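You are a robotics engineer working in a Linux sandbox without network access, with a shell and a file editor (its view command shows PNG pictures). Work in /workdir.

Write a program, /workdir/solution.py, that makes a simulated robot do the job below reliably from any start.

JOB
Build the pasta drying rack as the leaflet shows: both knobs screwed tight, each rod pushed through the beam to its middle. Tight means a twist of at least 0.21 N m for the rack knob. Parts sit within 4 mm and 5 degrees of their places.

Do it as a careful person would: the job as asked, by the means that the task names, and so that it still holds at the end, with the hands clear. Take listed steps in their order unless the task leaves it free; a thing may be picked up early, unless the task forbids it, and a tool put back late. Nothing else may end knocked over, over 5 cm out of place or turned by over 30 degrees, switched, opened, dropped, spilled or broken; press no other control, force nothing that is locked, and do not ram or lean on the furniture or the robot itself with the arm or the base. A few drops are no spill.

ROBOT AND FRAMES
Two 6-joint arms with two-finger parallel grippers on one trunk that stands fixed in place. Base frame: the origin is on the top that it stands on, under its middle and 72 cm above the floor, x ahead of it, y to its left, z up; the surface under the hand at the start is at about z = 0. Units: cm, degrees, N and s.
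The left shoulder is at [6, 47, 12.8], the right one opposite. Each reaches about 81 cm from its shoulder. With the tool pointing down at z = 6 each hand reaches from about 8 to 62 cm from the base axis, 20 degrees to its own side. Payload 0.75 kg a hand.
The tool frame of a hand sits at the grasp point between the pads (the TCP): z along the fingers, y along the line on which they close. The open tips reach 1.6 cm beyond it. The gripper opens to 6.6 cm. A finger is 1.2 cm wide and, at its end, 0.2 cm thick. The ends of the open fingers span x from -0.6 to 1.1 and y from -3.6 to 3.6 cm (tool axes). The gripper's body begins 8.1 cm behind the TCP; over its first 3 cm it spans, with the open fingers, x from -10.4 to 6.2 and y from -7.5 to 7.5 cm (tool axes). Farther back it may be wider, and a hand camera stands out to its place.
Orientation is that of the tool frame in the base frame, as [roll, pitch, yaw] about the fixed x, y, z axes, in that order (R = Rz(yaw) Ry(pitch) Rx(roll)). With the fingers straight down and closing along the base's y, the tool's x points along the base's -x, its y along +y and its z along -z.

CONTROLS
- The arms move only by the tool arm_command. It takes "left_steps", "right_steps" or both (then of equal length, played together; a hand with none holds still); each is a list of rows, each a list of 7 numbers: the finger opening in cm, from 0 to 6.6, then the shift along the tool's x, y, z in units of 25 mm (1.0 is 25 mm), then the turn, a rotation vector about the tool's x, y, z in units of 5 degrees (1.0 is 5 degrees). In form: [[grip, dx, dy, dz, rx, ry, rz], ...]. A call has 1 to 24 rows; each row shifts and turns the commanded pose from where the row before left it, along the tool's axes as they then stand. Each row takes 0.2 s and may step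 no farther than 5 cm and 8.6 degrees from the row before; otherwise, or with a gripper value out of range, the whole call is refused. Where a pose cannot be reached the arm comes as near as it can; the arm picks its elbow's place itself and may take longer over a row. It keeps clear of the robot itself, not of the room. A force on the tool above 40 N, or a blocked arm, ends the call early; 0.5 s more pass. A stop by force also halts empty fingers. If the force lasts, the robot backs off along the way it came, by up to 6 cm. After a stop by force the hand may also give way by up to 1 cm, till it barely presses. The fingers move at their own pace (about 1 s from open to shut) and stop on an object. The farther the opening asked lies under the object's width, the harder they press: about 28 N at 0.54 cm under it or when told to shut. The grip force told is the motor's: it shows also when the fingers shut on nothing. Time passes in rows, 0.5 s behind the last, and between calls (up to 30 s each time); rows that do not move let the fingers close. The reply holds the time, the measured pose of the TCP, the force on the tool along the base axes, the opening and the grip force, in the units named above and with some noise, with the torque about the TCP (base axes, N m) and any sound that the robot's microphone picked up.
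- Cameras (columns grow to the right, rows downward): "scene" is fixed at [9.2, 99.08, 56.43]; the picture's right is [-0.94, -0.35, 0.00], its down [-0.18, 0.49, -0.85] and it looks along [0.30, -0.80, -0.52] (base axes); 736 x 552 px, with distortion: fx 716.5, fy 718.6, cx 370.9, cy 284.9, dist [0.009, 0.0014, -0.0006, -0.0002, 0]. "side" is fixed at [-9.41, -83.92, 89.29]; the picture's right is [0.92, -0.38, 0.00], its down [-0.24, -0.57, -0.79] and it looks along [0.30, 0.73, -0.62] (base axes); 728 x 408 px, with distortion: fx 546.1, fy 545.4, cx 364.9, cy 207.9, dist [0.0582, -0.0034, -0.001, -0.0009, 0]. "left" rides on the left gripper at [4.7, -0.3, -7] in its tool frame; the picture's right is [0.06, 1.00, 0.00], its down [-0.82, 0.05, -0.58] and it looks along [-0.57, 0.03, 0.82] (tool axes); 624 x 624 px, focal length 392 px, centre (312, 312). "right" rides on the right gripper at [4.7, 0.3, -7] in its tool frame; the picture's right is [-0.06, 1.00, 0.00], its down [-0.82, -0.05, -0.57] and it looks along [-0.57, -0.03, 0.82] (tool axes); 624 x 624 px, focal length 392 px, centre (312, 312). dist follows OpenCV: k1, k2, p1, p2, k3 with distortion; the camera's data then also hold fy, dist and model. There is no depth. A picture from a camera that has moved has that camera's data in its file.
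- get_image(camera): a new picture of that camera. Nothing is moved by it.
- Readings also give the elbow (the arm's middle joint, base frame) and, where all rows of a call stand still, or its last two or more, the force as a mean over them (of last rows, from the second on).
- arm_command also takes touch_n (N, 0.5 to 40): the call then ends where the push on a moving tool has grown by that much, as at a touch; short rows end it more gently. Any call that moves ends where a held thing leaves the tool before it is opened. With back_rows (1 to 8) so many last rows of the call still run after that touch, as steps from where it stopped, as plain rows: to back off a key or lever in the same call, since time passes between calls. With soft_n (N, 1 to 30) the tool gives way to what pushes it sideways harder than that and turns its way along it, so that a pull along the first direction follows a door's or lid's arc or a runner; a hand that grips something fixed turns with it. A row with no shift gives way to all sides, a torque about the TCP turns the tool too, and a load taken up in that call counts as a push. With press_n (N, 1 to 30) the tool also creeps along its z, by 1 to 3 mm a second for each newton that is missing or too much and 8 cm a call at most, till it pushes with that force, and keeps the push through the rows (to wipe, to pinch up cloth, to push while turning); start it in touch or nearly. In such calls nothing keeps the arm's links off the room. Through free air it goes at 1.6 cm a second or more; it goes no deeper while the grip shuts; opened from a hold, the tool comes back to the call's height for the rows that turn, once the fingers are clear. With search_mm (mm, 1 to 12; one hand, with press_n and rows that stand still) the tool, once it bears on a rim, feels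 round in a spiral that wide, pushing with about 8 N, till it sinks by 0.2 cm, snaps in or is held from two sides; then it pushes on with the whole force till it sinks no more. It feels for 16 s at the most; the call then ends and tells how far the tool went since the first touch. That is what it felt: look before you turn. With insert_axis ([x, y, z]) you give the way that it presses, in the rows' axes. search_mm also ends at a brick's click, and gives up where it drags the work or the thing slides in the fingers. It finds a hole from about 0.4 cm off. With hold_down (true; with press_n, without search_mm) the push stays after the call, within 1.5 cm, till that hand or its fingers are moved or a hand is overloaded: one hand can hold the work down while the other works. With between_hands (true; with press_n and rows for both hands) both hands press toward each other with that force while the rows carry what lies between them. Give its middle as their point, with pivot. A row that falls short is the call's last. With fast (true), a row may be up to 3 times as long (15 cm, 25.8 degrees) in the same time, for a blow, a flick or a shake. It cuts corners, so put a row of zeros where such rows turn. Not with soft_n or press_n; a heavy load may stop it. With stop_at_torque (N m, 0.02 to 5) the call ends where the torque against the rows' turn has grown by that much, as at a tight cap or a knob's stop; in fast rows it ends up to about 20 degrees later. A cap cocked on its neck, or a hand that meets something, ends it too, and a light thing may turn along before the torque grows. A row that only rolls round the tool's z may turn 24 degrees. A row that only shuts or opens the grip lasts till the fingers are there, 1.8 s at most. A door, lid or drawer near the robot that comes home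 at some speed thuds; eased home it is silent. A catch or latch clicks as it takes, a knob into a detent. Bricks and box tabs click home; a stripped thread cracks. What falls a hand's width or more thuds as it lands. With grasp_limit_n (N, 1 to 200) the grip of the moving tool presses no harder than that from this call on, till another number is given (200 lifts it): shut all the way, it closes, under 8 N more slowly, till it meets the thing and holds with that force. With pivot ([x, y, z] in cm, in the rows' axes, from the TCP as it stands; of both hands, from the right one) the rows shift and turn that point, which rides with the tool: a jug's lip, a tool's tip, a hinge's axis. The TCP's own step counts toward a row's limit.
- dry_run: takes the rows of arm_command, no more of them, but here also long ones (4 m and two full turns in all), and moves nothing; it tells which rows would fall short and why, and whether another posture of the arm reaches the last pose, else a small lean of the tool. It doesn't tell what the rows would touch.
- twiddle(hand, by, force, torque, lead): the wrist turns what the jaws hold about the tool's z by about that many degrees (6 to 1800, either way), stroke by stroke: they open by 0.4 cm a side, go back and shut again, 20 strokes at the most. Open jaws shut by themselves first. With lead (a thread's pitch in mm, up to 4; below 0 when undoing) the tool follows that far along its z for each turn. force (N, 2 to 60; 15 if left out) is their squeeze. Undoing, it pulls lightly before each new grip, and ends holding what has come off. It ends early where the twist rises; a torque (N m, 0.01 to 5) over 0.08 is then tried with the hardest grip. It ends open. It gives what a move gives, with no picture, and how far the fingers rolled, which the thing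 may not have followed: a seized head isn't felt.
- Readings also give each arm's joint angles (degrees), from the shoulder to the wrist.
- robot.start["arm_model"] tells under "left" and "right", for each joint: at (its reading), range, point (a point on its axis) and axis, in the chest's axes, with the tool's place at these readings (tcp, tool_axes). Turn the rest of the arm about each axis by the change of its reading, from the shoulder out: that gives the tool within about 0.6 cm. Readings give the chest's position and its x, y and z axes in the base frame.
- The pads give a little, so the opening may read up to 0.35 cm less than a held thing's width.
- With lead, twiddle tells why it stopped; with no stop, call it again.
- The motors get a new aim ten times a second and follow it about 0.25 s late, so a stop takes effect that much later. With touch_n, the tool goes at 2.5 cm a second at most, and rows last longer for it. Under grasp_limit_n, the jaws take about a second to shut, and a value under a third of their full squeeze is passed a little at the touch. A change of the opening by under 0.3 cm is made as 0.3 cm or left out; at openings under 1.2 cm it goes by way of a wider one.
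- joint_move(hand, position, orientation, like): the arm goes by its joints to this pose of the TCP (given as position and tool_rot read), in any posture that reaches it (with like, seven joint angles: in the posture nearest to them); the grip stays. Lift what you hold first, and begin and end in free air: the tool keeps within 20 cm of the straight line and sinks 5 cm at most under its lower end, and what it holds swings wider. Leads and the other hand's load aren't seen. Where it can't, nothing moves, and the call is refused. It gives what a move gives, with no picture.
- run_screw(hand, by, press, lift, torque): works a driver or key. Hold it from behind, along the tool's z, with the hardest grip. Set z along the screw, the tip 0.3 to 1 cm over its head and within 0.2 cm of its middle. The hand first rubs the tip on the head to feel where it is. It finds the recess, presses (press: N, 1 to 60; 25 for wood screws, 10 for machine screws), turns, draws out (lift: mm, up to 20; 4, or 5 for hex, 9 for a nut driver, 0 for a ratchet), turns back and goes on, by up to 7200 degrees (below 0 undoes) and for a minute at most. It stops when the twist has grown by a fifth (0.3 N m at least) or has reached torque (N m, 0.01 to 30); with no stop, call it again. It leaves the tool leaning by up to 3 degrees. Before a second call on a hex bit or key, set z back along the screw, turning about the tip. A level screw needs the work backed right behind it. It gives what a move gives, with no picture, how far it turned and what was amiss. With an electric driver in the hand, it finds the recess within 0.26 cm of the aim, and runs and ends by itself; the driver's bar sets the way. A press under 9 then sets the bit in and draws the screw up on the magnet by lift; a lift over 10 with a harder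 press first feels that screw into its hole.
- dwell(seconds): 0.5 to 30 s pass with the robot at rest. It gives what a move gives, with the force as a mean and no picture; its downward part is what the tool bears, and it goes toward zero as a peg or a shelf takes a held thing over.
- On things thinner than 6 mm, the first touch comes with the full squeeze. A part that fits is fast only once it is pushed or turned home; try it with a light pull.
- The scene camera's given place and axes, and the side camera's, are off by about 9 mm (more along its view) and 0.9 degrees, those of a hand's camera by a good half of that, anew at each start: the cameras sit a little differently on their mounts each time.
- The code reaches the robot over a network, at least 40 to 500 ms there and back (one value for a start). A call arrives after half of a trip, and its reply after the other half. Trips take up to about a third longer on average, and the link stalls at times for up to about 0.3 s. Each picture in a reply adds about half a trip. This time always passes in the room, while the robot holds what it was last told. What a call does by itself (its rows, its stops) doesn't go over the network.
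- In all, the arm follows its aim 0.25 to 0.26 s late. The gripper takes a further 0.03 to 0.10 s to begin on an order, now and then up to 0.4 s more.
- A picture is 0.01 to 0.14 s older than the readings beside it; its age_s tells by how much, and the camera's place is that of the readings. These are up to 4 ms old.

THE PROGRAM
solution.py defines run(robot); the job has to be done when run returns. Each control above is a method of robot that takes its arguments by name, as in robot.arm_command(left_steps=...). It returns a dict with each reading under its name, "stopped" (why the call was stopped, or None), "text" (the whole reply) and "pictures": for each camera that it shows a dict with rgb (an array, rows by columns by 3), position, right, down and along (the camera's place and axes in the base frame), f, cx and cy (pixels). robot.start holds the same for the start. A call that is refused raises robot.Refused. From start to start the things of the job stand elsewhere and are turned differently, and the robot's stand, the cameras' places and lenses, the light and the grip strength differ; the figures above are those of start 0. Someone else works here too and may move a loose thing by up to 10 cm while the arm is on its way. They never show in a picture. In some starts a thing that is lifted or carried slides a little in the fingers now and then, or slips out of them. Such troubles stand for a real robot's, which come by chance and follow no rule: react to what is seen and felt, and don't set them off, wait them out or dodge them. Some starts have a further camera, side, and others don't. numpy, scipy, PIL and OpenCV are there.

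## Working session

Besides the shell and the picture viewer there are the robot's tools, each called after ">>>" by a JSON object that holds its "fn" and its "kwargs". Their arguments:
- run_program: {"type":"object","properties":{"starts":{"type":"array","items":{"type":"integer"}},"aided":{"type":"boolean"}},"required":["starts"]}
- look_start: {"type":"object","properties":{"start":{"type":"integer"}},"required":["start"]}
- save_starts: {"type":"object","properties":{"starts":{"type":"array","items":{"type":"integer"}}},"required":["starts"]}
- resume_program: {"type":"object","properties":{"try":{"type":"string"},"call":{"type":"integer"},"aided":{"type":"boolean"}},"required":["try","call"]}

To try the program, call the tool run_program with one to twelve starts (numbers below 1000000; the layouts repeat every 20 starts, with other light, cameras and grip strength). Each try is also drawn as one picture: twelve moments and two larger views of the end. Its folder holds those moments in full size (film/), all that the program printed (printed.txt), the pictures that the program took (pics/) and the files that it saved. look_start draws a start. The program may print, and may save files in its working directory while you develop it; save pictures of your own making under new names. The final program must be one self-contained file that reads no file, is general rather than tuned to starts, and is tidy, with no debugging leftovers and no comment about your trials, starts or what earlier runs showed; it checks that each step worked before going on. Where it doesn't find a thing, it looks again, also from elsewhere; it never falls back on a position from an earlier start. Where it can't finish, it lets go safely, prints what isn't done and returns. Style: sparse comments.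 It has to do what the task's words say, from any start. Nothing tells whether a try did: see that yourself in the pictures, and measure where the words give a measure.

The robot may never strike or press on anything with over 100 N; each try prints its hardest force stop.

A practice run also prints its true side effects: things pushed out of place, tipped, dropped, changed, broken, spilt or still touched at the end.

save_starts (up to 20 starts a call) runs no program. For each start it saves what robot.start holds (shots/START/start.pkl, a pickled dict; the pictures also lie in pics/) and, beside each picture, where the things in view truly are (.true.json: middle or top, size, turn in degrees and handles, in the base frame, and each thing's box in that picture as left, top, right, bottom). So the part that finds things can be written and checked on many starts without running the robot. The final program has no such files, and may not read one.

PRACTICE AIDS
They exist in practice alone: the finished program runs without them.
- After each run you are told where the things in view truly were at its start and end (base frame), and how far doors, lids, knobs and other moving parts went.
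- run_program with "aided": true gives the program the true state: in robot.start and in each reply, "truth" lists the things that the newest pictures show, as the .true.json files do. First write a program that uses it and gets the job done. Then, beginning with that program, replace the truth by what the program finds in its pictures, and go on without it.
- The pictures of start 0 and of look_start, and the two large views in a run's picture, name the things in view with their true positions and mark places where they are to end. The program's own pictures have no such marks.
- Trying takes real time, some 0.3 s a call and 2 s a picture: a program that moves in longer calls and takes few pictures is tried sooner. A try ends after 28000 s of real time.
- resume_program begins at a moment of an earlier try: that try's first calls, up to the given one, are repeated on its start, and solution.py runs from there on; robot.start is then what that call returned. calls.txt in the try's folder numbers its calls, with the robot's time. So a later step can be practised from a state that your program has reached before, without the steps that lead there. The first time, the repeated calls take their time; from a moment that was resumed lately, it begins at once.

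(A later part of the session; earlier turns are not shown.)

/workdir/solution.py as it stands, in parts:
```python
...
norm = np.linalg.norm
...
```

>>> {"fn": "run_program", "kwargs": {"starts": [140,142,143,144,146,149,150,151,153,155,157,158]}}

```text
start 140: the program ran to its end; ended at 1995 s after 1096 calls; force stops 0; side effects: none; picture: runs/076_start140/film.png
truly, at the start (base frame, cm): drying rack base middle [34.4, 22.9, 1.3], turned -83.0 degrees; drilled beam middle [48.3, 23.4, 1.4], turned -91.0 degrees; rack post middle [39.4, 53.5, 1.1], turned -108.0 degrees; rack post middle [35.2, 44.5, 1.1], turned -93.0 degrees; drying rod middle [36.2, -1.1, 1.7], turned -94.0 degrees; drying rod middle [35.2, -5.0, 1.7], turned -94.0 degrees; drying rod middle [35.4, -9.1, 1.7], turned -94.0 degrees; drying rod middle [35.5, -13.1, 1.7], turned -94.0 degrees; drying rod middle [34.5, -17.0, 1.7], turned -94.0 degrees; drying rod middle [34.4, -21.0, 1.7], turned -94.0 degrees; drying rod middle [33.5, -25.0, 1.7], turned -94.0 degrees; rack knob middle [17.8, 19.3, 1.2], turned 52.0 degrees; rack knob middle [14.2, 33.3, 1.2], turned 30.0 degrees; pasta press stand middle [36.0, -51.0, 5.5], turned -90.0 degrees; pasta dough middle [42.0, -34.0, 3.5], turned 0.0 degrees; press barrel middle [32.0, -34.5, 4.8], turned -90.0 degrees
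truly, at the end (base frame, cm): drying rack base middle [33.5, 29.1, 1.3], turned -82.0 degrees; drilled beam middle [33.4, 29.1, 23.9], turned -82.0 degrees; rack post middle [35.3, 15.2, 13.5], turned -173.0 degrees; rack post middle [31.6, 42.9, 13.5], turned -173.0 degrees; drying rod middle [31.9, 39.8, 23.8], turned -82.0 degrees; drying rod middle [32.7, 36.3, 23.8], turned -82.0 degrees; drying rod middle [32.9, 32.7, 23.8], turned -82.0 degrees; drying rod middle [33.4, 29.1, 23.8], turned -82.0 degrees; drying rod middle [34.1, 25.6, 23.8], turned -82.0 degrees; drying rod middle [34.4, 22.0, 23.8], turned -82.0 degrees; drying rod middle [34.7, 18.4, 23.8], turned 98.0 degrees; rack knob middle [31.6, 42.9, 26.5], turned -121.0 degrees; rack knob middle [35.3, 15.2, 26.5], turned 170.0 degrees; press barrel middle [32.0, -34.5, 4.8], turned -90.0 degrees; bronze pasta die middle [23.5, -34.0, 0.8], turned 0.0 degrees; pasta dough middle [42.0, -34.0, 3.5], turned 0.0 degrees
the beam: the beam is not where it was
rod 3: not right yet
rod 6: not right yet
The rack is built.

start 142: the program ran to its end; ended at 2150 s after 1086 calls; force stops 0; side effects: none; picture: runs/076_start142/film.png
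truly, at the start (base frame, cm): drying rack base middle [33.2, 10.2, 1.3], turned -94.0 degrees; drilled beam middle [45.9, 9.3, 1.4], turned -94.0 degrees; rack post middle [34.0, 41.8, 1.1], turned -95.0 degrees; rack post middle [29.5, 33.2, 1.1], turned -96.0 degrees; drying rod middle [31.9, -10.5, 1.7], turned -97.0 degrees; drying rod middle [30.7, -14.4, 1.7], turned -97.0 degrees; drying rod middle [30.7, -18.4, 1.7], turned -97.0 degrees; drying rod middle [30.5, -22.4, 1.7], turned -97.0 degrees; drying rod middle [29.3, -26.3, 1.7], turned -97.0 degrees; drying rod middle [29.0, -30.3, 1.7], turned -97.0 degrees; drying rod middle [28.0, -34.2, 1.7], turned -97.0 degrees; rack knob middle [23.0, 13.1, 1.2], turned -98.0 degrees; rack knob middle [12.3, 21.0, 1.2], turned 174.0 degrees; rod rest middle [30.0, -22.5, 1.0], turned -97.0 degrees; drying rack leaflet middle [64.1, 19.8, 11.8], turned -88.0 degrees; press barrel middle [32.0, -44.5, 4.8], turned -90.0 degrees
truly, at the end (base frame, cm): drying rack base middle [33.9, 25.7, 1.3], turned -95.0 degrees; drilled beam middle [33.9, 25.8, 23.9], turned -95.0 degrees; rack post middle [32.8, 11.8, 13.5], turned 174.0 degrees; rack post middle [35.0, 39.7, 13.5], turned 174.0 degrees; drying rod middle [34.8, 36.5, 23.8], turned -95.0 degrees; drying rod middle [34.4, 32.9, 23.8], turned -95.0 degrees; drying rod middle [34.3, 29.3, 23.8], turned -94.0 degrees; drying rod middle [34.0, 25.7, 23.8], turned -95.0 degrees; drying rod middle [33.6, 22.2, 23.8], turned -94.0 degrees; drying rod middle [33.5, 18.6, 23.8], turned -94.0 degrees; drying rod middle [33.0, 15.0, 23.8], turned 85.0 degrees; rack knob middle [35.0, 39.7, 26.5], turned 83.0 degrees; rack knob middle [32.8, 11.8, 26.5], turned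 -32.0 degrees; rod rest middle [29.9, -22.1, 1.0], turned -98.0 degrees; press barrel middle [32.0, -44.5, 4.8], turned -90.0 degrees; bronze pasta die middle [23.5, -44.0, 0.8], turned 0.0 degrees
the right post: the post is not where it was
rod 5: not right yet
The rack is built.

start 143: the program ran to its end; ended at 1839 s after 1043 calls; force stops 0; side effects: none; picture: runs/076_start143/film.png
truly, at the start (base frame, cm): drying rack base middle [35.4, 11.5, 1.3], turned -93.0 degrees; drilled beam middle [45.9, 9.9, 1.4], turned -86.0 degrees; rack post middle [38.2, 43.8, 1.1], turned -99.0 degrees; rack post middle [28.4, 33.2, 1.1], turned -83.0 degrees; drying rod middle [31.2, -10.4, 1.7], turned -98.0 degrees; drying rod middle [30.0, -14.3, 1.7], turned -98.0 degrees; drying rod middle [29.9, -18.3, 1.7], turned -98.0 degrees; drying rod middle [29.8, -22.3, 1.7], turned -98.0 degrees; drying rod middle [28.5, -26.2, 1.7], turned -98.0 degrees; drying rod middle [28.2, -30.2, 1.7], turned -98.0 degrees; drying rod middle [27.1, -34.1, 1.7], turned -98.0 degrees; rack knob middle [12.1, 13.2, 1.2], turned 132.0 degrees; rack knob middle [24.7, 20.9, 1.2], turned 83.0 degrees; rod rest middle [29.3, -22.4, 1.0], turned -98.0 degrees; press barrel middle [32.0, -44.5, 4.8], turned -90.0 degrees; pasta dough middle [42.0, -44.0, 3.5], turned 0.0 degrees
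truly, at the end (base frame, cm): drying rack base middle [36.1, 27.5, 1.3], turned -94.0 degrees; drilled beam middle [36.1, 27.5, 23.9], turned -94.0 degrees; rack post middle [35.2, 13.6, 13.5], turned 176.0 degrees; rack post middle [37.1, 41.4, 13.5], turned 176.0 degrees; drying rod middle [36.7, 38.3, 23.9], turned -94.0 degrees; drying rod middle [36.8, 34.7, 23.9], turned -95.0 degrees; drying rod middle [36.2, 31.1, 23.9], turned -94.0 degrees; drying rod middle [36.2, 27.5, 23.9], turned -94.0 degrees; drying rod middle [35.9, 23.9, 23.9], turned -94.0 degrees; drying rod middle [35.6, 20.3, 23.9], turned -95.0 degrees; drying rod middle [35.2, 16.8, 23.9], turned 85.0 degrees; rack knob middle [35.2, 13.6, 26.5], turned -63.0 degrees; rack knob middle [37.1, 41.4, 26.5], turned -13.0 degrees; rod rest middle [29.2, -22.0, 1.0], turned -98.0 degrees; press barrel middle [32.0, -44.5, 4.8], turned -90.0 degrees; bronze pasta die middle [23.5, -44.0, 0.8], turned 0.0 degrees
The rack is built.

start 144: the program ran to its end; ended at 1857 s after 1075 calls; force stops 0; side effects: none; picture: runs/076_start144/film.png
truly, at the start (base frame, cm): drying rack base middle [35.1, 12.7, 1.3], turned 87.0 degrees; drilled beam middle [46.5, 13.3, 1.4], turned -85.0 degrees; rack post middle [41.0, 43.9, 1.1], turned -93.0 degrees; rack post middle [33.7, 33.4, 1.1], turned -85.0 degrees; drying rod middle [34.9, -8.9, 1.7], turned -83.0 degrees; drying rod middle [34.7, -12.9, 1.7], turned -83.0 degrees; drying rod middle [35.7, -16.8, 1.7], turned -83.0 degrees; drying rod middle [36.5, -20.8, 1.7], turned -83.0 degrees; drying rod middle [36.3, -24.8, 1.7], turned -83.0 degrees; drying rod middle [36.9, -28.8, 1.7], turned -83.0 degrees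; drying rod middle [36.9, -32.8, 1.7], turned -83.0 degrees; rack knob middle [20.9, 4.5, 1.2], turned -61.0 degrees; rack knob middle [22.9, 13.5, 1.2], turned 108.0 degrees; rod rest middle [36.0, -20.9, 1.0], turned -83.0 degrees; drying rack leaflet middle [64.0, 10.3, 11.8], turned -86.0 degrees; press barrel middle [32.0, -44.5, 4.8], turned -90.0 degrees
truly, at the end (base frame, cm): drying rack base middle [35.7, 27.8, 1.3], turned 88.0 degrees; drilled beam middle [35.8, 27.8, 23.9], turned -92.0 degrees; rack post middle [35.2, 13.8, 13.5], turned 177.0 degrees; rack post middle [36.3, 41.8, 13.5], turned 177.0 degrees; drying rod middle [36.2, 38.6, 23.9], turned -93.0 degrees; drying rod middle [36.0, 35.0, 23.9], turned -93.0 degrees; drying rod middle [35.9, 31.4, 23.9], turned -92.0 degrees; drying rod middle [35.7, 27.8, 23.9], turned -94.0 degrees; drying rod middle [35.6, 24.3, 23.9], turned -94.0 degrees; drying rod middle [35.4, 20.7, 23.9], turned -93.0 degrees; drying rod middle [35.2, 17.0, 23.9], turned 89.0 degrees; rack knob middle [36.4, 41.8, 26.5], turned -148.0 degrees; rack knob middle [35.3, 13.8, 26.5], turned -25.0 degrees; rod rest middle [36.0, -20.7, 1.0], turned -83.0 degrees; press barrel middle [32.0, -44.5, 4.8], turned -90.0 degrees; bronze pasta die middle [23.5, -44.0, 0.8], turned 0.0 degrees
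rod 2: not right yet
The rack is built.

start 146: the program ran to its end; ended at 1759 s after 981 calls; force stops 0; side effects: none; picture: runs/076_start146/film.png
truly, at the start (base frame, cm): drying rack base middle [34.2, 22.9, 1.3], turned -89.0 degrees; drilled beam middle [45.6, 23.8, 1.4], turned 89.0 degrees; rack post middle [29.9, 51.5, 1.1], turned -103.0 degrees; rack post middle [35.8, 43.6, 1.1], turned -89.0 degrees; drying rod middle [19.3, -2.3, 1.7], turned -80.0 degrees; drying rod middle [19.3, -6.4, 1.7], turned -80.0 degrees; drying rod middle [20.5, -10.2, 1.7], turned -80.0 degrees; drying rod middle [21.6, -14.1, 1.7], turned -80.0 degrees; drying rod middle [21.6, -18.1, 1.7], turned -80.0 degrees; drying rod middle [22.5, -22.0, 1.7], turned -80.0 degrees; drying rod middle [22.7, -26.1, 1.7], turned -80.0 degrees; rack knob middle [11.6, 17.6, 1.2], turned 37.0 degrees; rack knob middle [23.6, 27.4, 1.2], turned 158.0 degrees; rod rest middle [21.1, -14.2, 1.0], turned -80.0 degrees; press barrel middle [32.0, -34.5, 4.8], turned -90.0 degrees; bronze pasta die middle [23.5, -34.0, 0.8], turned 0.0 degrees
truly, at the end (base frame, cm): drying rack base middle [33.9, 27.3, 1.3], turned -90.0 degrees; drilled beam middle [33.9, 27.4, 23.9], turned 90.0 degrees; rack post middle [33.9, 13.3, 13.5], turned 179.0 degrees; rack post middle [34.0, 41.3, 13.5], turned 179.0 degrees; drying rod middle [34.0, 38.2, 23.8], turned -90.0 degrees; drying rod middle [34.0, 34.6, 23.8], turned -90.0 degrees; drying rod middle [33.8, 31.0, 23.9], turned -90.0 degrees; drying rod middle [33.8, 27.3, 23.8], turned -90.0 degrees; drying rod middle [33.8, 23.7, 23.8], turned -90.0 degrees; drying rod middle [33.8, 20.1, 23.8], turned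 -90.0 degrees; drying rod middle [33.7, 16.6, 23.8], turned -90.0 degrees; rack knob middle [34.0, 41.3, 26.5], turned -126.0 degrees; rack knob middle [33.9, 13.3, 26.5], turned -77.0 degrees; press barrel middle [32.0, -34.5, 4.8], turned -90.0 degrees; bronze pasta die middle [23.5, -34.0, 0.8], turned 0.0 degrees; rod rest middle [21.1, -14.1, 1.0], turned -80.0 degrees
The rack is built.

start 149: the program ran to its end; ended at 1899 s after 1049 calls; force stops 0; side effects: none; picture: runs/076_start149/film.png
truly, at the start (base frame, cm): drying rack base middle [31.8, 14.7, 1.3], turned -90.0 degrees; drilled beam middle [48.3, 6.0, 1.4], turned -93.0 degrees; rack post middle [30.2, 39.8, 1.1], turned -96.0 degrees; rack post middle [35.5, 34.7, 1.1], turned -90.0 degrees; drying rod middle [31.4, -9.5, 1.7], turned -91.0 degrees; drying rod middle [30.6, -13.5, 1.7], turned -91.0 degrees; drying rod middle [31.0, -17.5, 1.7], turned -91.0 degrees; drying rod middle [31.3, -21.5, 1.7], turned -91.0 degrees; drying rod middle [30.5, -25.5, 1.7], turned -91.0 degrees; drying rod middle [30.7, -29.5, 1.7], turned -91.0 degrees; drying rod middle [30.1, -33.5, 1.7], turned -91.0 degrees; rack knob middle [21.6, 13.9, 1.2], turned 126.0 degrees; rack knob middle [17.0, 2.6, 1.2], turned -137.0 degrees; rod rest middle [30.8, -21.6, 1.0], turned -91.0 degrees; drying rack leaflet middle [65.1, 13.0, 11.8], turned -88.0 degrees; press barrel middle [32.0, -44.5, 4.8], turned -90.0 degrees
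truly, at the end (base frame, cm): drying rack base middle [31.3, 24.8, 1.3], turned -91.0 degrees; drilled beam middle [31.2, 24.9, 23.9], turned -90.0 degrees; rack post middle [31.2, 10.9, 13.5], turned 179.0 degrees; rack post middle [31.4, 38.8, 13.5], turned 178.0 degrees; drying rod middle [31.2, 35.7, 23.8], turned -90.0 degrees; drying rod middle [31.4, 32.1, 23.8], turned -90.0 degrees; drying rod middle [31.2, 28.5, 23.8], turned -90.0 degrees; drying rod middle [31.2, 24.9, 23.8], turned -90.0 degrees; drying rod middle [31.2, 21.3, 23.8], turned -90.0 degrees; drying rod middle [31.0, 17.7, 23.8], turned -91.0 degrees; drying rod middle [31.1, 14.1, 23.9], turned 90.0 degrees; rack knob middle [31.2, 10.9, 26.5], turned -31.0 degrees; rack knob middle [31.4, 38.8, 26.5], turned -3.0 degrees; rod rest middle [30.8, -21.4, 1.0], turned -91.0 degrees; press barrel middle [32.0, -44.5, 4.8], turned -90.0 degrees; bronze pasta die middle [23.5, -44.0, 0.8], turned 0.0 degrees
rod 3: not right yet
rod 7: not right yet
The rack is built.

start 150: the program ran to its end; ended at 1847 s after 1056 calls; force stops 0; side effects: none; picture: runs/076_start150/film.png
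truly, at the start (base frame, cm): drying rack base middle [30.2, 13.4, 1.3], turned -87.0 degrees; drilled beam middle [42.5, 15.0, 1.4], turned -99.0 degrees; rack post middle [27.0, 41.3, 1.1], turned -82.0 degrees; rack post middle [34.3, 34.4, 1.1], turned -90.0 degrees; drying rod middle [27.6, -10.4, 1.7], turned -104.0 degrees; drying rod middle [25.9, -14.1, 1.7], turned -104.0 degrees; drying rod middle [25.4, -18.1, 1.7], turned -104.0 degrees; drying rod middle [24.8, -22.1, 1.7], turned -104.0 degrees; drying rod middle [23.1, -25.8, 1.7], turned -104.0 degrees; drying rod middle [22.3, -29.7, 1.7], turned -104.0 degrees; drying rod middle [20.9, -33.5, 1.7], turned -104.0 degrees; rack knob middle [18.7, 18.0, 1.2], turned 74.0 degrees; rack knob middle [16.9, 26.0, 1.2], turned -145.0 degrees; rod rest middle [24.3, -22.1, 1.0], turned -104.0 degrees; drying rack leaflet middle [64.9, 10.2, 11.8], turned -91.0 degrees; press barrel middle [32.0, -44.5, 4.8], turned -90.0 degrees
truly, at the end (base frame, cm): drying rack base middle [29.5, 24.1, 1.3], turned -87.0 degrees; drilled beam middle [29.5, 24.1, 23.9], turned -87.0 degrees; rack post middle [30.2, 10.1, 13.5], turned -178.0 degrees; rack post middle [28.8, 38.1, 13.5], turned -178.0 degrees; drying rod middle [29.1, 34.9, 23.8], turned -87.0 degrees; drying rod middle [29.2, 31.3, 23.8], turned -87.0 degrees; drying rod middle [29.5, 27.7, 23.8], turned -87.0 degrees; drying rod middle [29.4, 24.1, 23.8], turned -87.0 degrees; drying rod middle [29.7, 20.5, 23.8], turned -87.0 degrees; drying rod middle [30.0, 16.9, 23.8], turned -87.0 degrees; drying rod middle [29.9, 13.3, 23.8], turned -87.0 degrees; rack knob middle [28.8, 38.1, 26.5], turned -111.0 degrees; rack knob middle [30.2, 10.1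, 26.5], turned 5.0 degrees; rod rest middle [24.3, -22.0, 1.0], turned -104.0 degrees; press barrel middle [32.0, -44.5, 4.8], turned -90.0 degrees; bronze pasta die middle [23.5, -44.0, 0.8], turned 0.0 degrees
the right knob: the knob is not where it was
The rack is built.

start 151: the program ran to its end; ended at 1767 s after 996 calls; force stops 0; side effects: none; picture: runs/076_start151/film.png
truly, at the start (base frame, cm): drying rack base middle [31.4, 11.8, 1.3], turned -88.0 degrees; drilled beam middle [44.6, 8.7, 1.4], turned -82.0 degrees; rack post middle [36.2, 44.0, 1.1], turned -77.0 degrees; rack post middle [27.9, 33.6, 1.1], turned -94.0 degrees; drying rod middle [27.5, -9.1, 1.7], turned -100.0 degrees; drying rod middle [26.1, -12.9, 1.7], turned -100.0 degrees; drying rod middle [25.9, -16.9, 1.7], turned -100.0 degrees; drying rod middle [25.6, -20.9, 1.7], turned -100.0 degrees; drying rod middle [24.2, -24.7, 1.7], turned -100.0 degrees; drying rod middle [23.7, -28.7, 1.7], turned -100.0 degrees; drying rod middle [22.5, -32.6, 1.7], turned -100.0 degrees; rack knob middle [10.8, 15.8, 1.2], turned -3.0 degrees; rack knob middle [19.7, 12.5, 1.2], turned 156.0 degrees; rod rest middle [25.0, -20.9, 1.0], turned -100.0 degrees; drying rack leaflet middle [63.8, 14.1, 11.8], turned -96.0 degrees; press barrel middle [32.0, -44.5, 4.8], turned -90.0 degrees
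truly, at the end (base frame, cm): drying rack base middle [30.2, 24.8, 1.3], turned -89.0 degrees; drilled beam middle [30.2, 24.8, 23.9], turned -89.0 degrees; rack post middle [30.4, 10.8, 13.5], turned 180.0 degrees; rack post middle [30.0, 38.8, 13.5], turned 180.0 degrees; drying rod middle [30.2, 35.6, 23.8], turned -89.0 degrees; drying rod middle [30.0, 32.0, 23.8], turned -89.0 degrees; drying rod middle [30.2, 28.4, 23.8], turned -89.0 degrees; drying rod middle [30.3, 24.8, 23.8], turned -89.0 degrees; drying rod middle [30.1, 21.2, 23.8], turned -89.0 degrees; drying rod middle [30.5, 17.6, 23.8], turned -89.0 degrees; drying rod middle [30.2, 14.0, 23.8], turned 91.0 degrees; rack knob middle [30.4, 10.8, 26.5], turned 97.0 degrees; rack knob middle [30.0, 38.8, 26.5], turned -21.0 degrees; rod rest middle [25.0, -20.8, 1.0], turned -100.0 degrees; press barrel middle [32.0, -44.5, 4.8], turned -90.0 degrees; bronze pasta die middle [23.5, -44.0, 0.8], turned 0.0 degrees
The rack is built.

start 153: the program ran to its end; ended at 1991 s after 1137 calls; force stops 0; side effects: none; picture: runs/076_start153/film.png
truly, at the start (base frame, cm): drying rack base middle [30.6, 11.3, 1.3], turned -97.0 degrees; drilled beam middle [44.6, 16.0, 1.4], turned -83.0 degrees; rack post middle [39.8, 39.4, 1.1], turned -93.0 degrees; rack post middle [35.5, 34.7, 1.1], turned -90.0 degrees; drying rod middle [26.2, -11.9, 1.7], turned -90.0 degrees; drying rod middle [25.5, -15.9, 1.7], turned -90.0 degrees; drying rod middle [26.0, -19.9, 1.7], turned -90.0 degrees; drying rod middle [26.3, -23.9, 1.7], turned -90.0 degrees; drying rod middle [25.6, -27.9, 1.7], turned -90.0 degrees; drying rod middle [25.8, -31.9, 1.7], turned -90.0 degrees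; drying rod middle [25.2, -35.9, 1.7], turned -90.0 degrees; rack knob middle [28.1, 48.7, 1.2], turned -149.0 degrees; rack knob middle [18.2, 18.8, 1.2], turned -1.0 degrees; rod rest middle [25.8, -24.0, 1.0], turned -90.0 degrees; press barrel middle [32.0, -44.5, 4.8], turned -90.0 degrees; drying rack leaflet middle [63.7, 7.9, 11.8], turned -92.0 degrees
truly, at the end (base frame, cm): drying rack base middle [32.0, 23.8, 1.3], turned -97.0 degrees; drilled beam middle [31.9, 23.8, 23.9], turned -97.0 degrees; rack post middle [30.2, 9.9, 13.5], turned 172.0 degrees; rack post middle [33.8, 37.7, 13.5], turned 172.0 degrees; drying rod middle [33.3, 34.5, 23.8], turned -97.0 degrees; drying rod middle [32.7, 30.9, 23.8], turned -97.0 degrees; drying rod middle [32.4, 27.3, 23.8], turned -98.0 degrees; drying rod middle [32.0, 23.8, 23.8], turned -97.0 degrees; drying rod middle [31.5, 20.2, 23.9], turned -97.0 degrees; drying rod middle [31.0, 16.6, 23.8], turned -98.0 degrees; drying rod middle [30.7, 13.0, 23.8], turned 83.0 degrees; rack knob middle [30.2, 9.9, 26.5], turned -81.0 degrees; rack knob middle [33.8, 37.7, 26.5], turned -180.0 degrees; rod rest middle [25.8, -23.8, 1.0], turned -91.0 degrees; press barrel middle [32.0, -44.5, 4.8], turned -90.0 degrees; bronze pasta die middle [23.5, -44.0, 0.8], turned 0.0 degrees
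rod 4: missed the rod
The rack is built.

start 155: the program ran to its end; ended at 2026 s after 1012 calls; force stops 0; side effects: none; picture: runs/076_start155/film.png
truly, at the start (base frame, cm): drying rack base middle [32.2, 18.9, 1.3], turned -82.0 degrees; drilled beam middle [47.1, 19.0, 1.4], turned -84.0 degrees; rack post middle [42.4, 48.7, 1.1], turned -105.0 degrees; rack post middle [34.0, 39.3, 1.1], turned -94.0 degrees; drying rod middle [28.3, -5.2, 1.7], turned -72.0 degrees; drying rod middle [28.9, -9.2, 1.7], turned -72.0 degrees; drying rod middle [30.6, -12.9, 1.7], turned -72.0 degrees; drying rod middle [32.3, -16.6, 1.7], turned -72.0 degrees; drying rod middle [32.8, -20.6, 1.7], turned -72.0 degrees; drying rod middle [34.3, -24.3, 1.7], turned -72.0 degrees; drying rod middle [35.0, -28.3, 1.7], turned -72.0 degrees; rack knob middle [13.5, 19.0, 1.2], turned 34.0 degrees; rack knob middle [18.2, 5.9, 1.2], turned -105.0 degrees; rod rest middle [31.8, -16.8, 1.0], turned -72.0 degrees; press barrel middle [32.0, -39.5, 4.8], turned -90.0 degrees; bronze pasta die middle [23.5, -39.0, 0.8], turned 0.0 degrees
truly, at the end (base frame, cm): drying rack base middle [31.1, 26.7, 1.3], turned -83.0 degrees; drilled beam middle [31.0, 26.7, 23.9], turned -83.0 degrees; rack post middle [32.8, 12.8, 13.5], turned -174.0 degrees; rack post middle [29.4, 40.5, 13.5], turned -174.0 degrees; drying rod middle [29.8, 37.4, 23.8], turned -83.0 degrees; drying rod middle [30.3, 33.8, 23.8], turned -83.0 degrees; drying rod middle [30.7, 30.3, 23.8], turned -82.0 degrees; drying rod middle [31.2, 26.7, 23.8], turned -83.0 degrees; drying rod middle [31.4, 23.1, 23.8], turned -83.0 degrees; drying rod middle [32.0, 19.5, 23.8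], turned -83.0 degrees; drying rod middle [32.3, 15.9, 23.9], turned -83.0 degrees; rack knob middle [32.8, 12.8, 26.5], turned 54.0 degrees; rack knob middle [29.4, 40.5, 26.5], turned 61.0 degrees; press barrel middle [32.0, -39.5, 4.8], turned -90.0 degrees; rod rest middle [31.7, -16.6, 1.0], turned -72.0 degrees; bronze pasta die middle [23.5, -39.0, 0.8], turned 0.0 degrees
The rack is built.

start 157: the program ran to its end; ended at 1855 s after 1097 calls; force stops 0; side effects: none; picture: runs/076_start157/film.png
truly, at the start (base frame, cm): drying rack base middle [33.9, 15.9, 1.3], turned -88.0 degrees; drilled beam middle [46.5, 15.9, 1.4], turned -96.0 degrees; rack post middle [33.6, 48.2, 1.1], turned -99.0 degrees; rack post middle [27.1, 39.1, 1.1], turned -89.0 degrees; drying rod middle [38.5, -6.4, 1.7], turned -99.0 degrees; drying rod middle [37.2, -10.2, 1.7], turned -99.0 degrees; drying rod middle [37.1, -14.2, 1.7], turned -99.0 degrees; drying rod middle [36.9, -18.3, 1.7], turned -99.0 degrees; drying rod middle [35.6, -22.1, 1.7], turned -99.0 degrees; drying rod middle [35.2, -26.1, 1.7], turned -99.0 degrees; drying rod middle [34.1, -30.0, 1.7], turned -99.0 degrees; rack knob middle [8.8, 24.2, 1.2], turned -92.0 degrees; rack knob middle [23.7, 0.4, 1.2], turned 132.0 degrees; rod rest middle [36.4, -18.3, 1.0], turned -99.0 degrees; drying rack leaflet middle [65.3, 24.5, 11.8], turned -92.0 degrees; press barrel middle [32.0, -39.5, 4.8], turned -90.0 degrees
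truly, at the end (base frame, cm): drying rack base middle [33.2, 27.2, 1.3], turned -88.0 degrees; drilled beam middle [33.1, 27.1, 23.9], turned -88.0 degrees; rack post middle [33.7, 13.2, 13.5], turned -179.0 degrees; rack post middle [32.7, 41.1, 13.5], turned -178.0 degrees; drying rod middle [32.6, 38.0, 23.9], turned -88.0 degrees; drying rod middle [32.8, 34.4, 23.9], turned -88.0 degrees; drying rod middle [33.0, 30.7, 23.9], turned -87.0 degrees; drying rod middle [33.1, 27.2, 23.9], turned -87.0 degrees; drying rod middle [33.1, 23.6, 23.9], turned -88.0 degrees; drying rod middle [33.4, 20.0, 23.9], turned -88.0 degrees; drying rod middle [33.5, 16.4, 23.9], turned 91.0 degrees; rack knob middle [33.7, 13.2, 26.5], turned 70.0 degrees; rack knob middle [32.7, 41.1, 26.5], turned -35.0 degrees; press barrel middle [32.0, -39.5, 4.8], turned -90.0 degrees; bronze pasta die middle [23.5, -39.0, 0.8], turned 0.0 degrees; rod rest middle [36.4, -18.1, 1.0], turned -99.0 degrees
rod 4: not right yet
The rack is built.

start 158: the program ran to its end; ended at 1904 s after 993 calls; force stops 0; side effects: none; picture: runs/076_start158/film.png
truly, at the start (base frame, cm): drying rack base middle [35.4, 30.7, 1.3], turned -87.0 degrees; drilled beam middle [45.1, 33.5, 1.4], turned -90.0 degrees; rack post middle [24.0, 61.7, 1.1], turned -79.0 degrees; rack post middle [33.5, 53.0, 1.1], turned -87.0 degrees; drying rod middle [34.6, 10.0, 1.7], turned -95.0 degrees; drying rod middle [33.5, 6.1, 1.7], turned -95.0 degrees; drying rod middle [33.7, 2.0, 1.7], turned -95.0 degrees; drying rod middle [33.8, -2.0, 1.7], turned -95.0 degrees; drying rod middle [32.7, -5.9, 1.7], turned -95.0 degrees; drying rod middle [32.6, -9.9, 1.7], turned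 -95.0 degrees; drying rod middle [31.8, -13.9, 1.7], turned -95.0 degrees; rack knob middle [23.0, 24.8, 1.2], turned 51.0 degrees; rack knob middle [24.3, 34.4, 1.2], turned -40.0 degrees; pasta press stand middle [36.0, -41.0, 5.5], turned -90.0 degrees; spindle holder middle [36.0, -58.0, 1.8], turned -90.0 degrees; press handle middle [23.0, -45.0, 1.0], turned -90.0 degrees
truly, at the end (base frame, cm): drying rack base middle [35.4, 30.7, 1.3], turned -88.0 degrees; drilled beam middle [35.4, 30.8, 23.9], turned -87.0 degrees; rack post middle [35.9, 16.8, 13.5], turned -178.0 degrees; rack post middle [34.8, 44.7, 13.5], turned -179.0 degrees; drying rod middle [34.8, 41.5, 23.8], turned -88.0 degrees; drying rod middle [35.0, 38.0, 23.8], turned -88.0 degrees; drying rod middle [35.2, 34.4, 23.8], turned -87.0 degrees; drying rod middle [35.3, 30.7, 23.8], turned -87.0 degrees; drying rod middle [35.4, 27.1, 23.8], turned -88.0 degrees; drying rod middle [35.8, 23.6, 23.9], turned -88.0 degrees; drying rod middle [35.8, 19.9, 23.8], turned 92.0 degrees; rack knob middle [34.8, 44.7, 26.5], turned -132.0 degrees; rack knob middle [35.9, 16.8, 26.5], turned 80.0 degrees; press barrel middle [32.0, -24.5, 4.8], turned -90.0 degrees; bronze pasta die middle [23.5, -24.0, 0.8], turned 0.0 degrees; press piston middle [23.0, -32.0, 1.3], turned 0.0 degrees
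rod 2: not right yet
rod 2: not right yet
rod 5: not right yet
The rack is built.
```

```bash
cd /workdir; cmp solution.py old/solution_076.py && echo "solution.py is the build just tried"; cat > dev/ends3.py <<'E'
import numpy as np
# posts, knobs, beam, base, base turn, rods
D={
140:([(35.3,15.2),(31.6,42.9)],[(35.3,15.2),(31.6,42.9)],(33.4,29.1),(33.5,29.1),[(31.9,39.8),(32.7,36.3),(32.9,32.7),(33.4,29.1),(34.1,25.6),(34.4,22.0),(34.7,18.4)]),
142:([(32.8,11.8),(35.0,39.7)],[(32.8,11.8),(35.0,39.7)],(33.9,25.8),(33.9,25.7),[(34.8,36.5),(34.4,32.9),(34.3,29.3),(34.0,25.7),(33.6,22.2),(33.5,18.6),(33.0,15.0)]),
143:([(35.2,13.6),(37.1,41.4)],[(35.2,13.6),(37.1,41.4)],(36.1,27.5),(36.1,27.5),[(36.7,38.3),(36.8,34.7),(36.2,31.1),(36.2,27.5),(35.9,23.9),(35.6,20.3),(35.2,16.8)]),
144:([(35.2,13.8),(36.3,41.8)],[(35.3,13.8),(36.4,41.8)],(35.8,27.8),(35.7,27.8),[(36.2,38.6),(36.0,35.0),(35.9,31.4),(35.7,27.8),(35.6,24.3),(35.4,20.7),(35.2,17.0)]),
146:([(33.9,13.3),(34.0,41.3)],[(33.9,13.3),(34.0,41.3)],(33.9,27.4),(33.9,27.3),[(34.0,38.2),(34.0,34.6),(33.8,31.0),(33.8,27.3),(33.8,23.7),(33.8,20.1),(33.7,16.6)]),
149:([(31.2,10.9),(31.4,38.8)],[(31.2,10.9),(31.4,38.8)],(31.2,24.9),(31.3,24.8),[(31.2,35.7),(31.4,32.1),(31.2,28.5),(31.2,24.9),(31.2,21.3),(31.0,17.7),(31.1,14.1)]),
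150:([(30.2,10.1),(28.8,38.1)],[(30.2,10.1),(28.8,38.1)],(29.5,24.1),(29.5,24.1),[(29.1,34.9),(29.2,31.3),(29.5,27.7),(29.4,24.1),(29.7,20.5),(30.0,16.9),(29.9,13.3)]),
151:([(30.4,10.8),(30.0,38.8)],[(30.4,10.8),(30.0,38.8)],(30.2,24.8),(30.2,24.8),[(30.2,35.6),(30.0,32.0),(30.2,28.4),(30.3,24.8),(30.1,21.2),(30.5,17.6),(30.2,14.0)]),
153:([(30.2,9.9),(33.8,37.7)],[(30.2,9.9),(33.8,37.7)],(31.9,23.8),(32.0,23.8),[(33.3,34.5),(32.7,30.9),(32.4,27.3),(32.0,23.8),(31.5,20.2),(31.0,16.6),(30.7,13.0)]),
155:([(32.8,12.8),(29.4,40.5)],[(32.8,12.8),(29.4,40.5)],(31.0,26.7),(31.1,26.7),[(29.8,37.4),(30.3,33.8),(30.7,30.3),(31.2,26.7),(31.4,23.1),(32.0,19.5),(32.3,15.9)]),
157:([(33.7,13.2),(32.7,41.1)],[(33.7,13.2),(32.7,41.1)],(33.1,27.1),(33.2,27.2),[(32.6,38.0),(32.8,34.4),(33.0,30.7),(33.1,27.2),(33.1,23.6),(33.4,20.0),(33.5,16.4)]),
158:([(35.9,16.8),(34.8,44.7)],[(35.9,16.8),(34.8,44.7)],(35.4,30.8),(35.4,30.7),[(34.8,41.5),(35.0,38.0),(35.2,34.4),(35.3,30.7),(35.4,27.1),(35.8,23.6),(35.8,19.9)]),
}
for s,(P,K,B,A,R) in D.items():
    P,K,R=map(np.array,(P,K,R)); u=(P[1]+K[1])-(P[0]+K[0]); u/=np.linalg.norm(u); n=np.array([u[1],-u[0]])
    m=(P.sum(0)+K.sum(0)+2*np.array(B))/6; o=(R-m)@n; a=(R-m)@u-np.arange(3,-4,-1)*3.6
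    print(s,o.round(2),'max',abs(o).max().round(2),'along',abs(a).max().round(2),'beam over base',np.linalg.norm(np.subtract(B,A)).round(2))
E
python dev/ends3.py; grep -lai "thud\|slipped" runs/076_start*/printed.txt runs/076_start*/calls.txt; cat runs/076_start153/printed.txt
```

```text
solution.py is the build just tried
140 [-0.1   0.23 -0.05 -0.03  0.2   0.02 -0.16] max 0.23 along 0.08 beam over base 0.1
142 [ 0.05 -0.06  0.12  0.1  -0.02  0.16 -0.05] max 0.16 along 0.06 beam over base 0.1
143 [-0.17  0.17 -0.18  0.07  0.01 -0.04 -0.2 ] max 0.2 along 0.06 beam over base 0.0
144 [-0.02 -0.08 -0.04 -0.1  -0.06 -0.12 -0.18] max 0.18 along 0.09 beam over base 0.1
146 [ 0.03  0.04 -0.15 -0.13 -0.12 -0.11 -0.19] max 0.19 along 0.07 beam over base 0.1
149 [-0.14  0.08 -0.09 -0.07 -0.04 -0.22 -0.09] max 0.22 along 0.03 beam over base 0.14
150 [ 0.14  0.06  0.18 -0.1   0.02  0.14 -0.14] max 0.18 along 0.02 beam over base 0.0
151 [ 0.15 -0.1   0.05  0.1  -0.15  0.2  -0.15] max 0.2 along 0.0 beam over base 0.0
153 [-0.05 -0.18 -0.02  0.03 -0.   -0.03  0.13] max 0.18 along 0.07 beam over base 0.1
155 [ 0.05  0.11  0.08  0.14 -0.1   0.05 -0.09] max 0.14 along 0.05 beam over base 0.1
157 [-0.18 -0.11 -0.04 -0.06 -0.19 -0.02 -0.05] max 0.19 along 0.08 beam over base 0.14
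158 [-0.14 -0.08 -0.02 -0.07 -0.11  0.15  0.  ] max 0.15 along 0.08 beam over base 0.1
rod 4: missed the rod
The rack is built.
```

View /workdir/runs/076_start153/film.png

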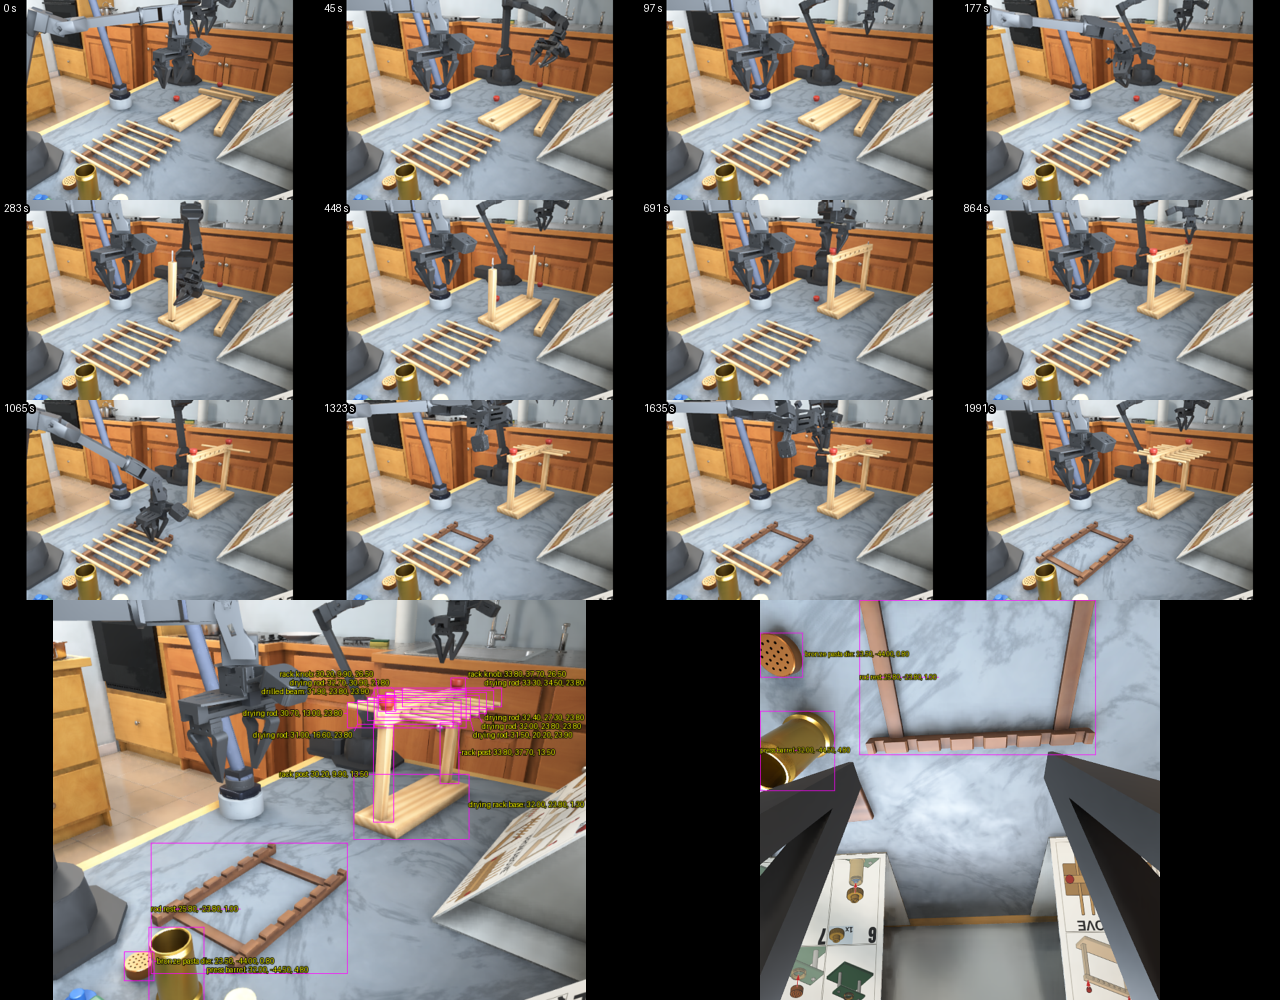

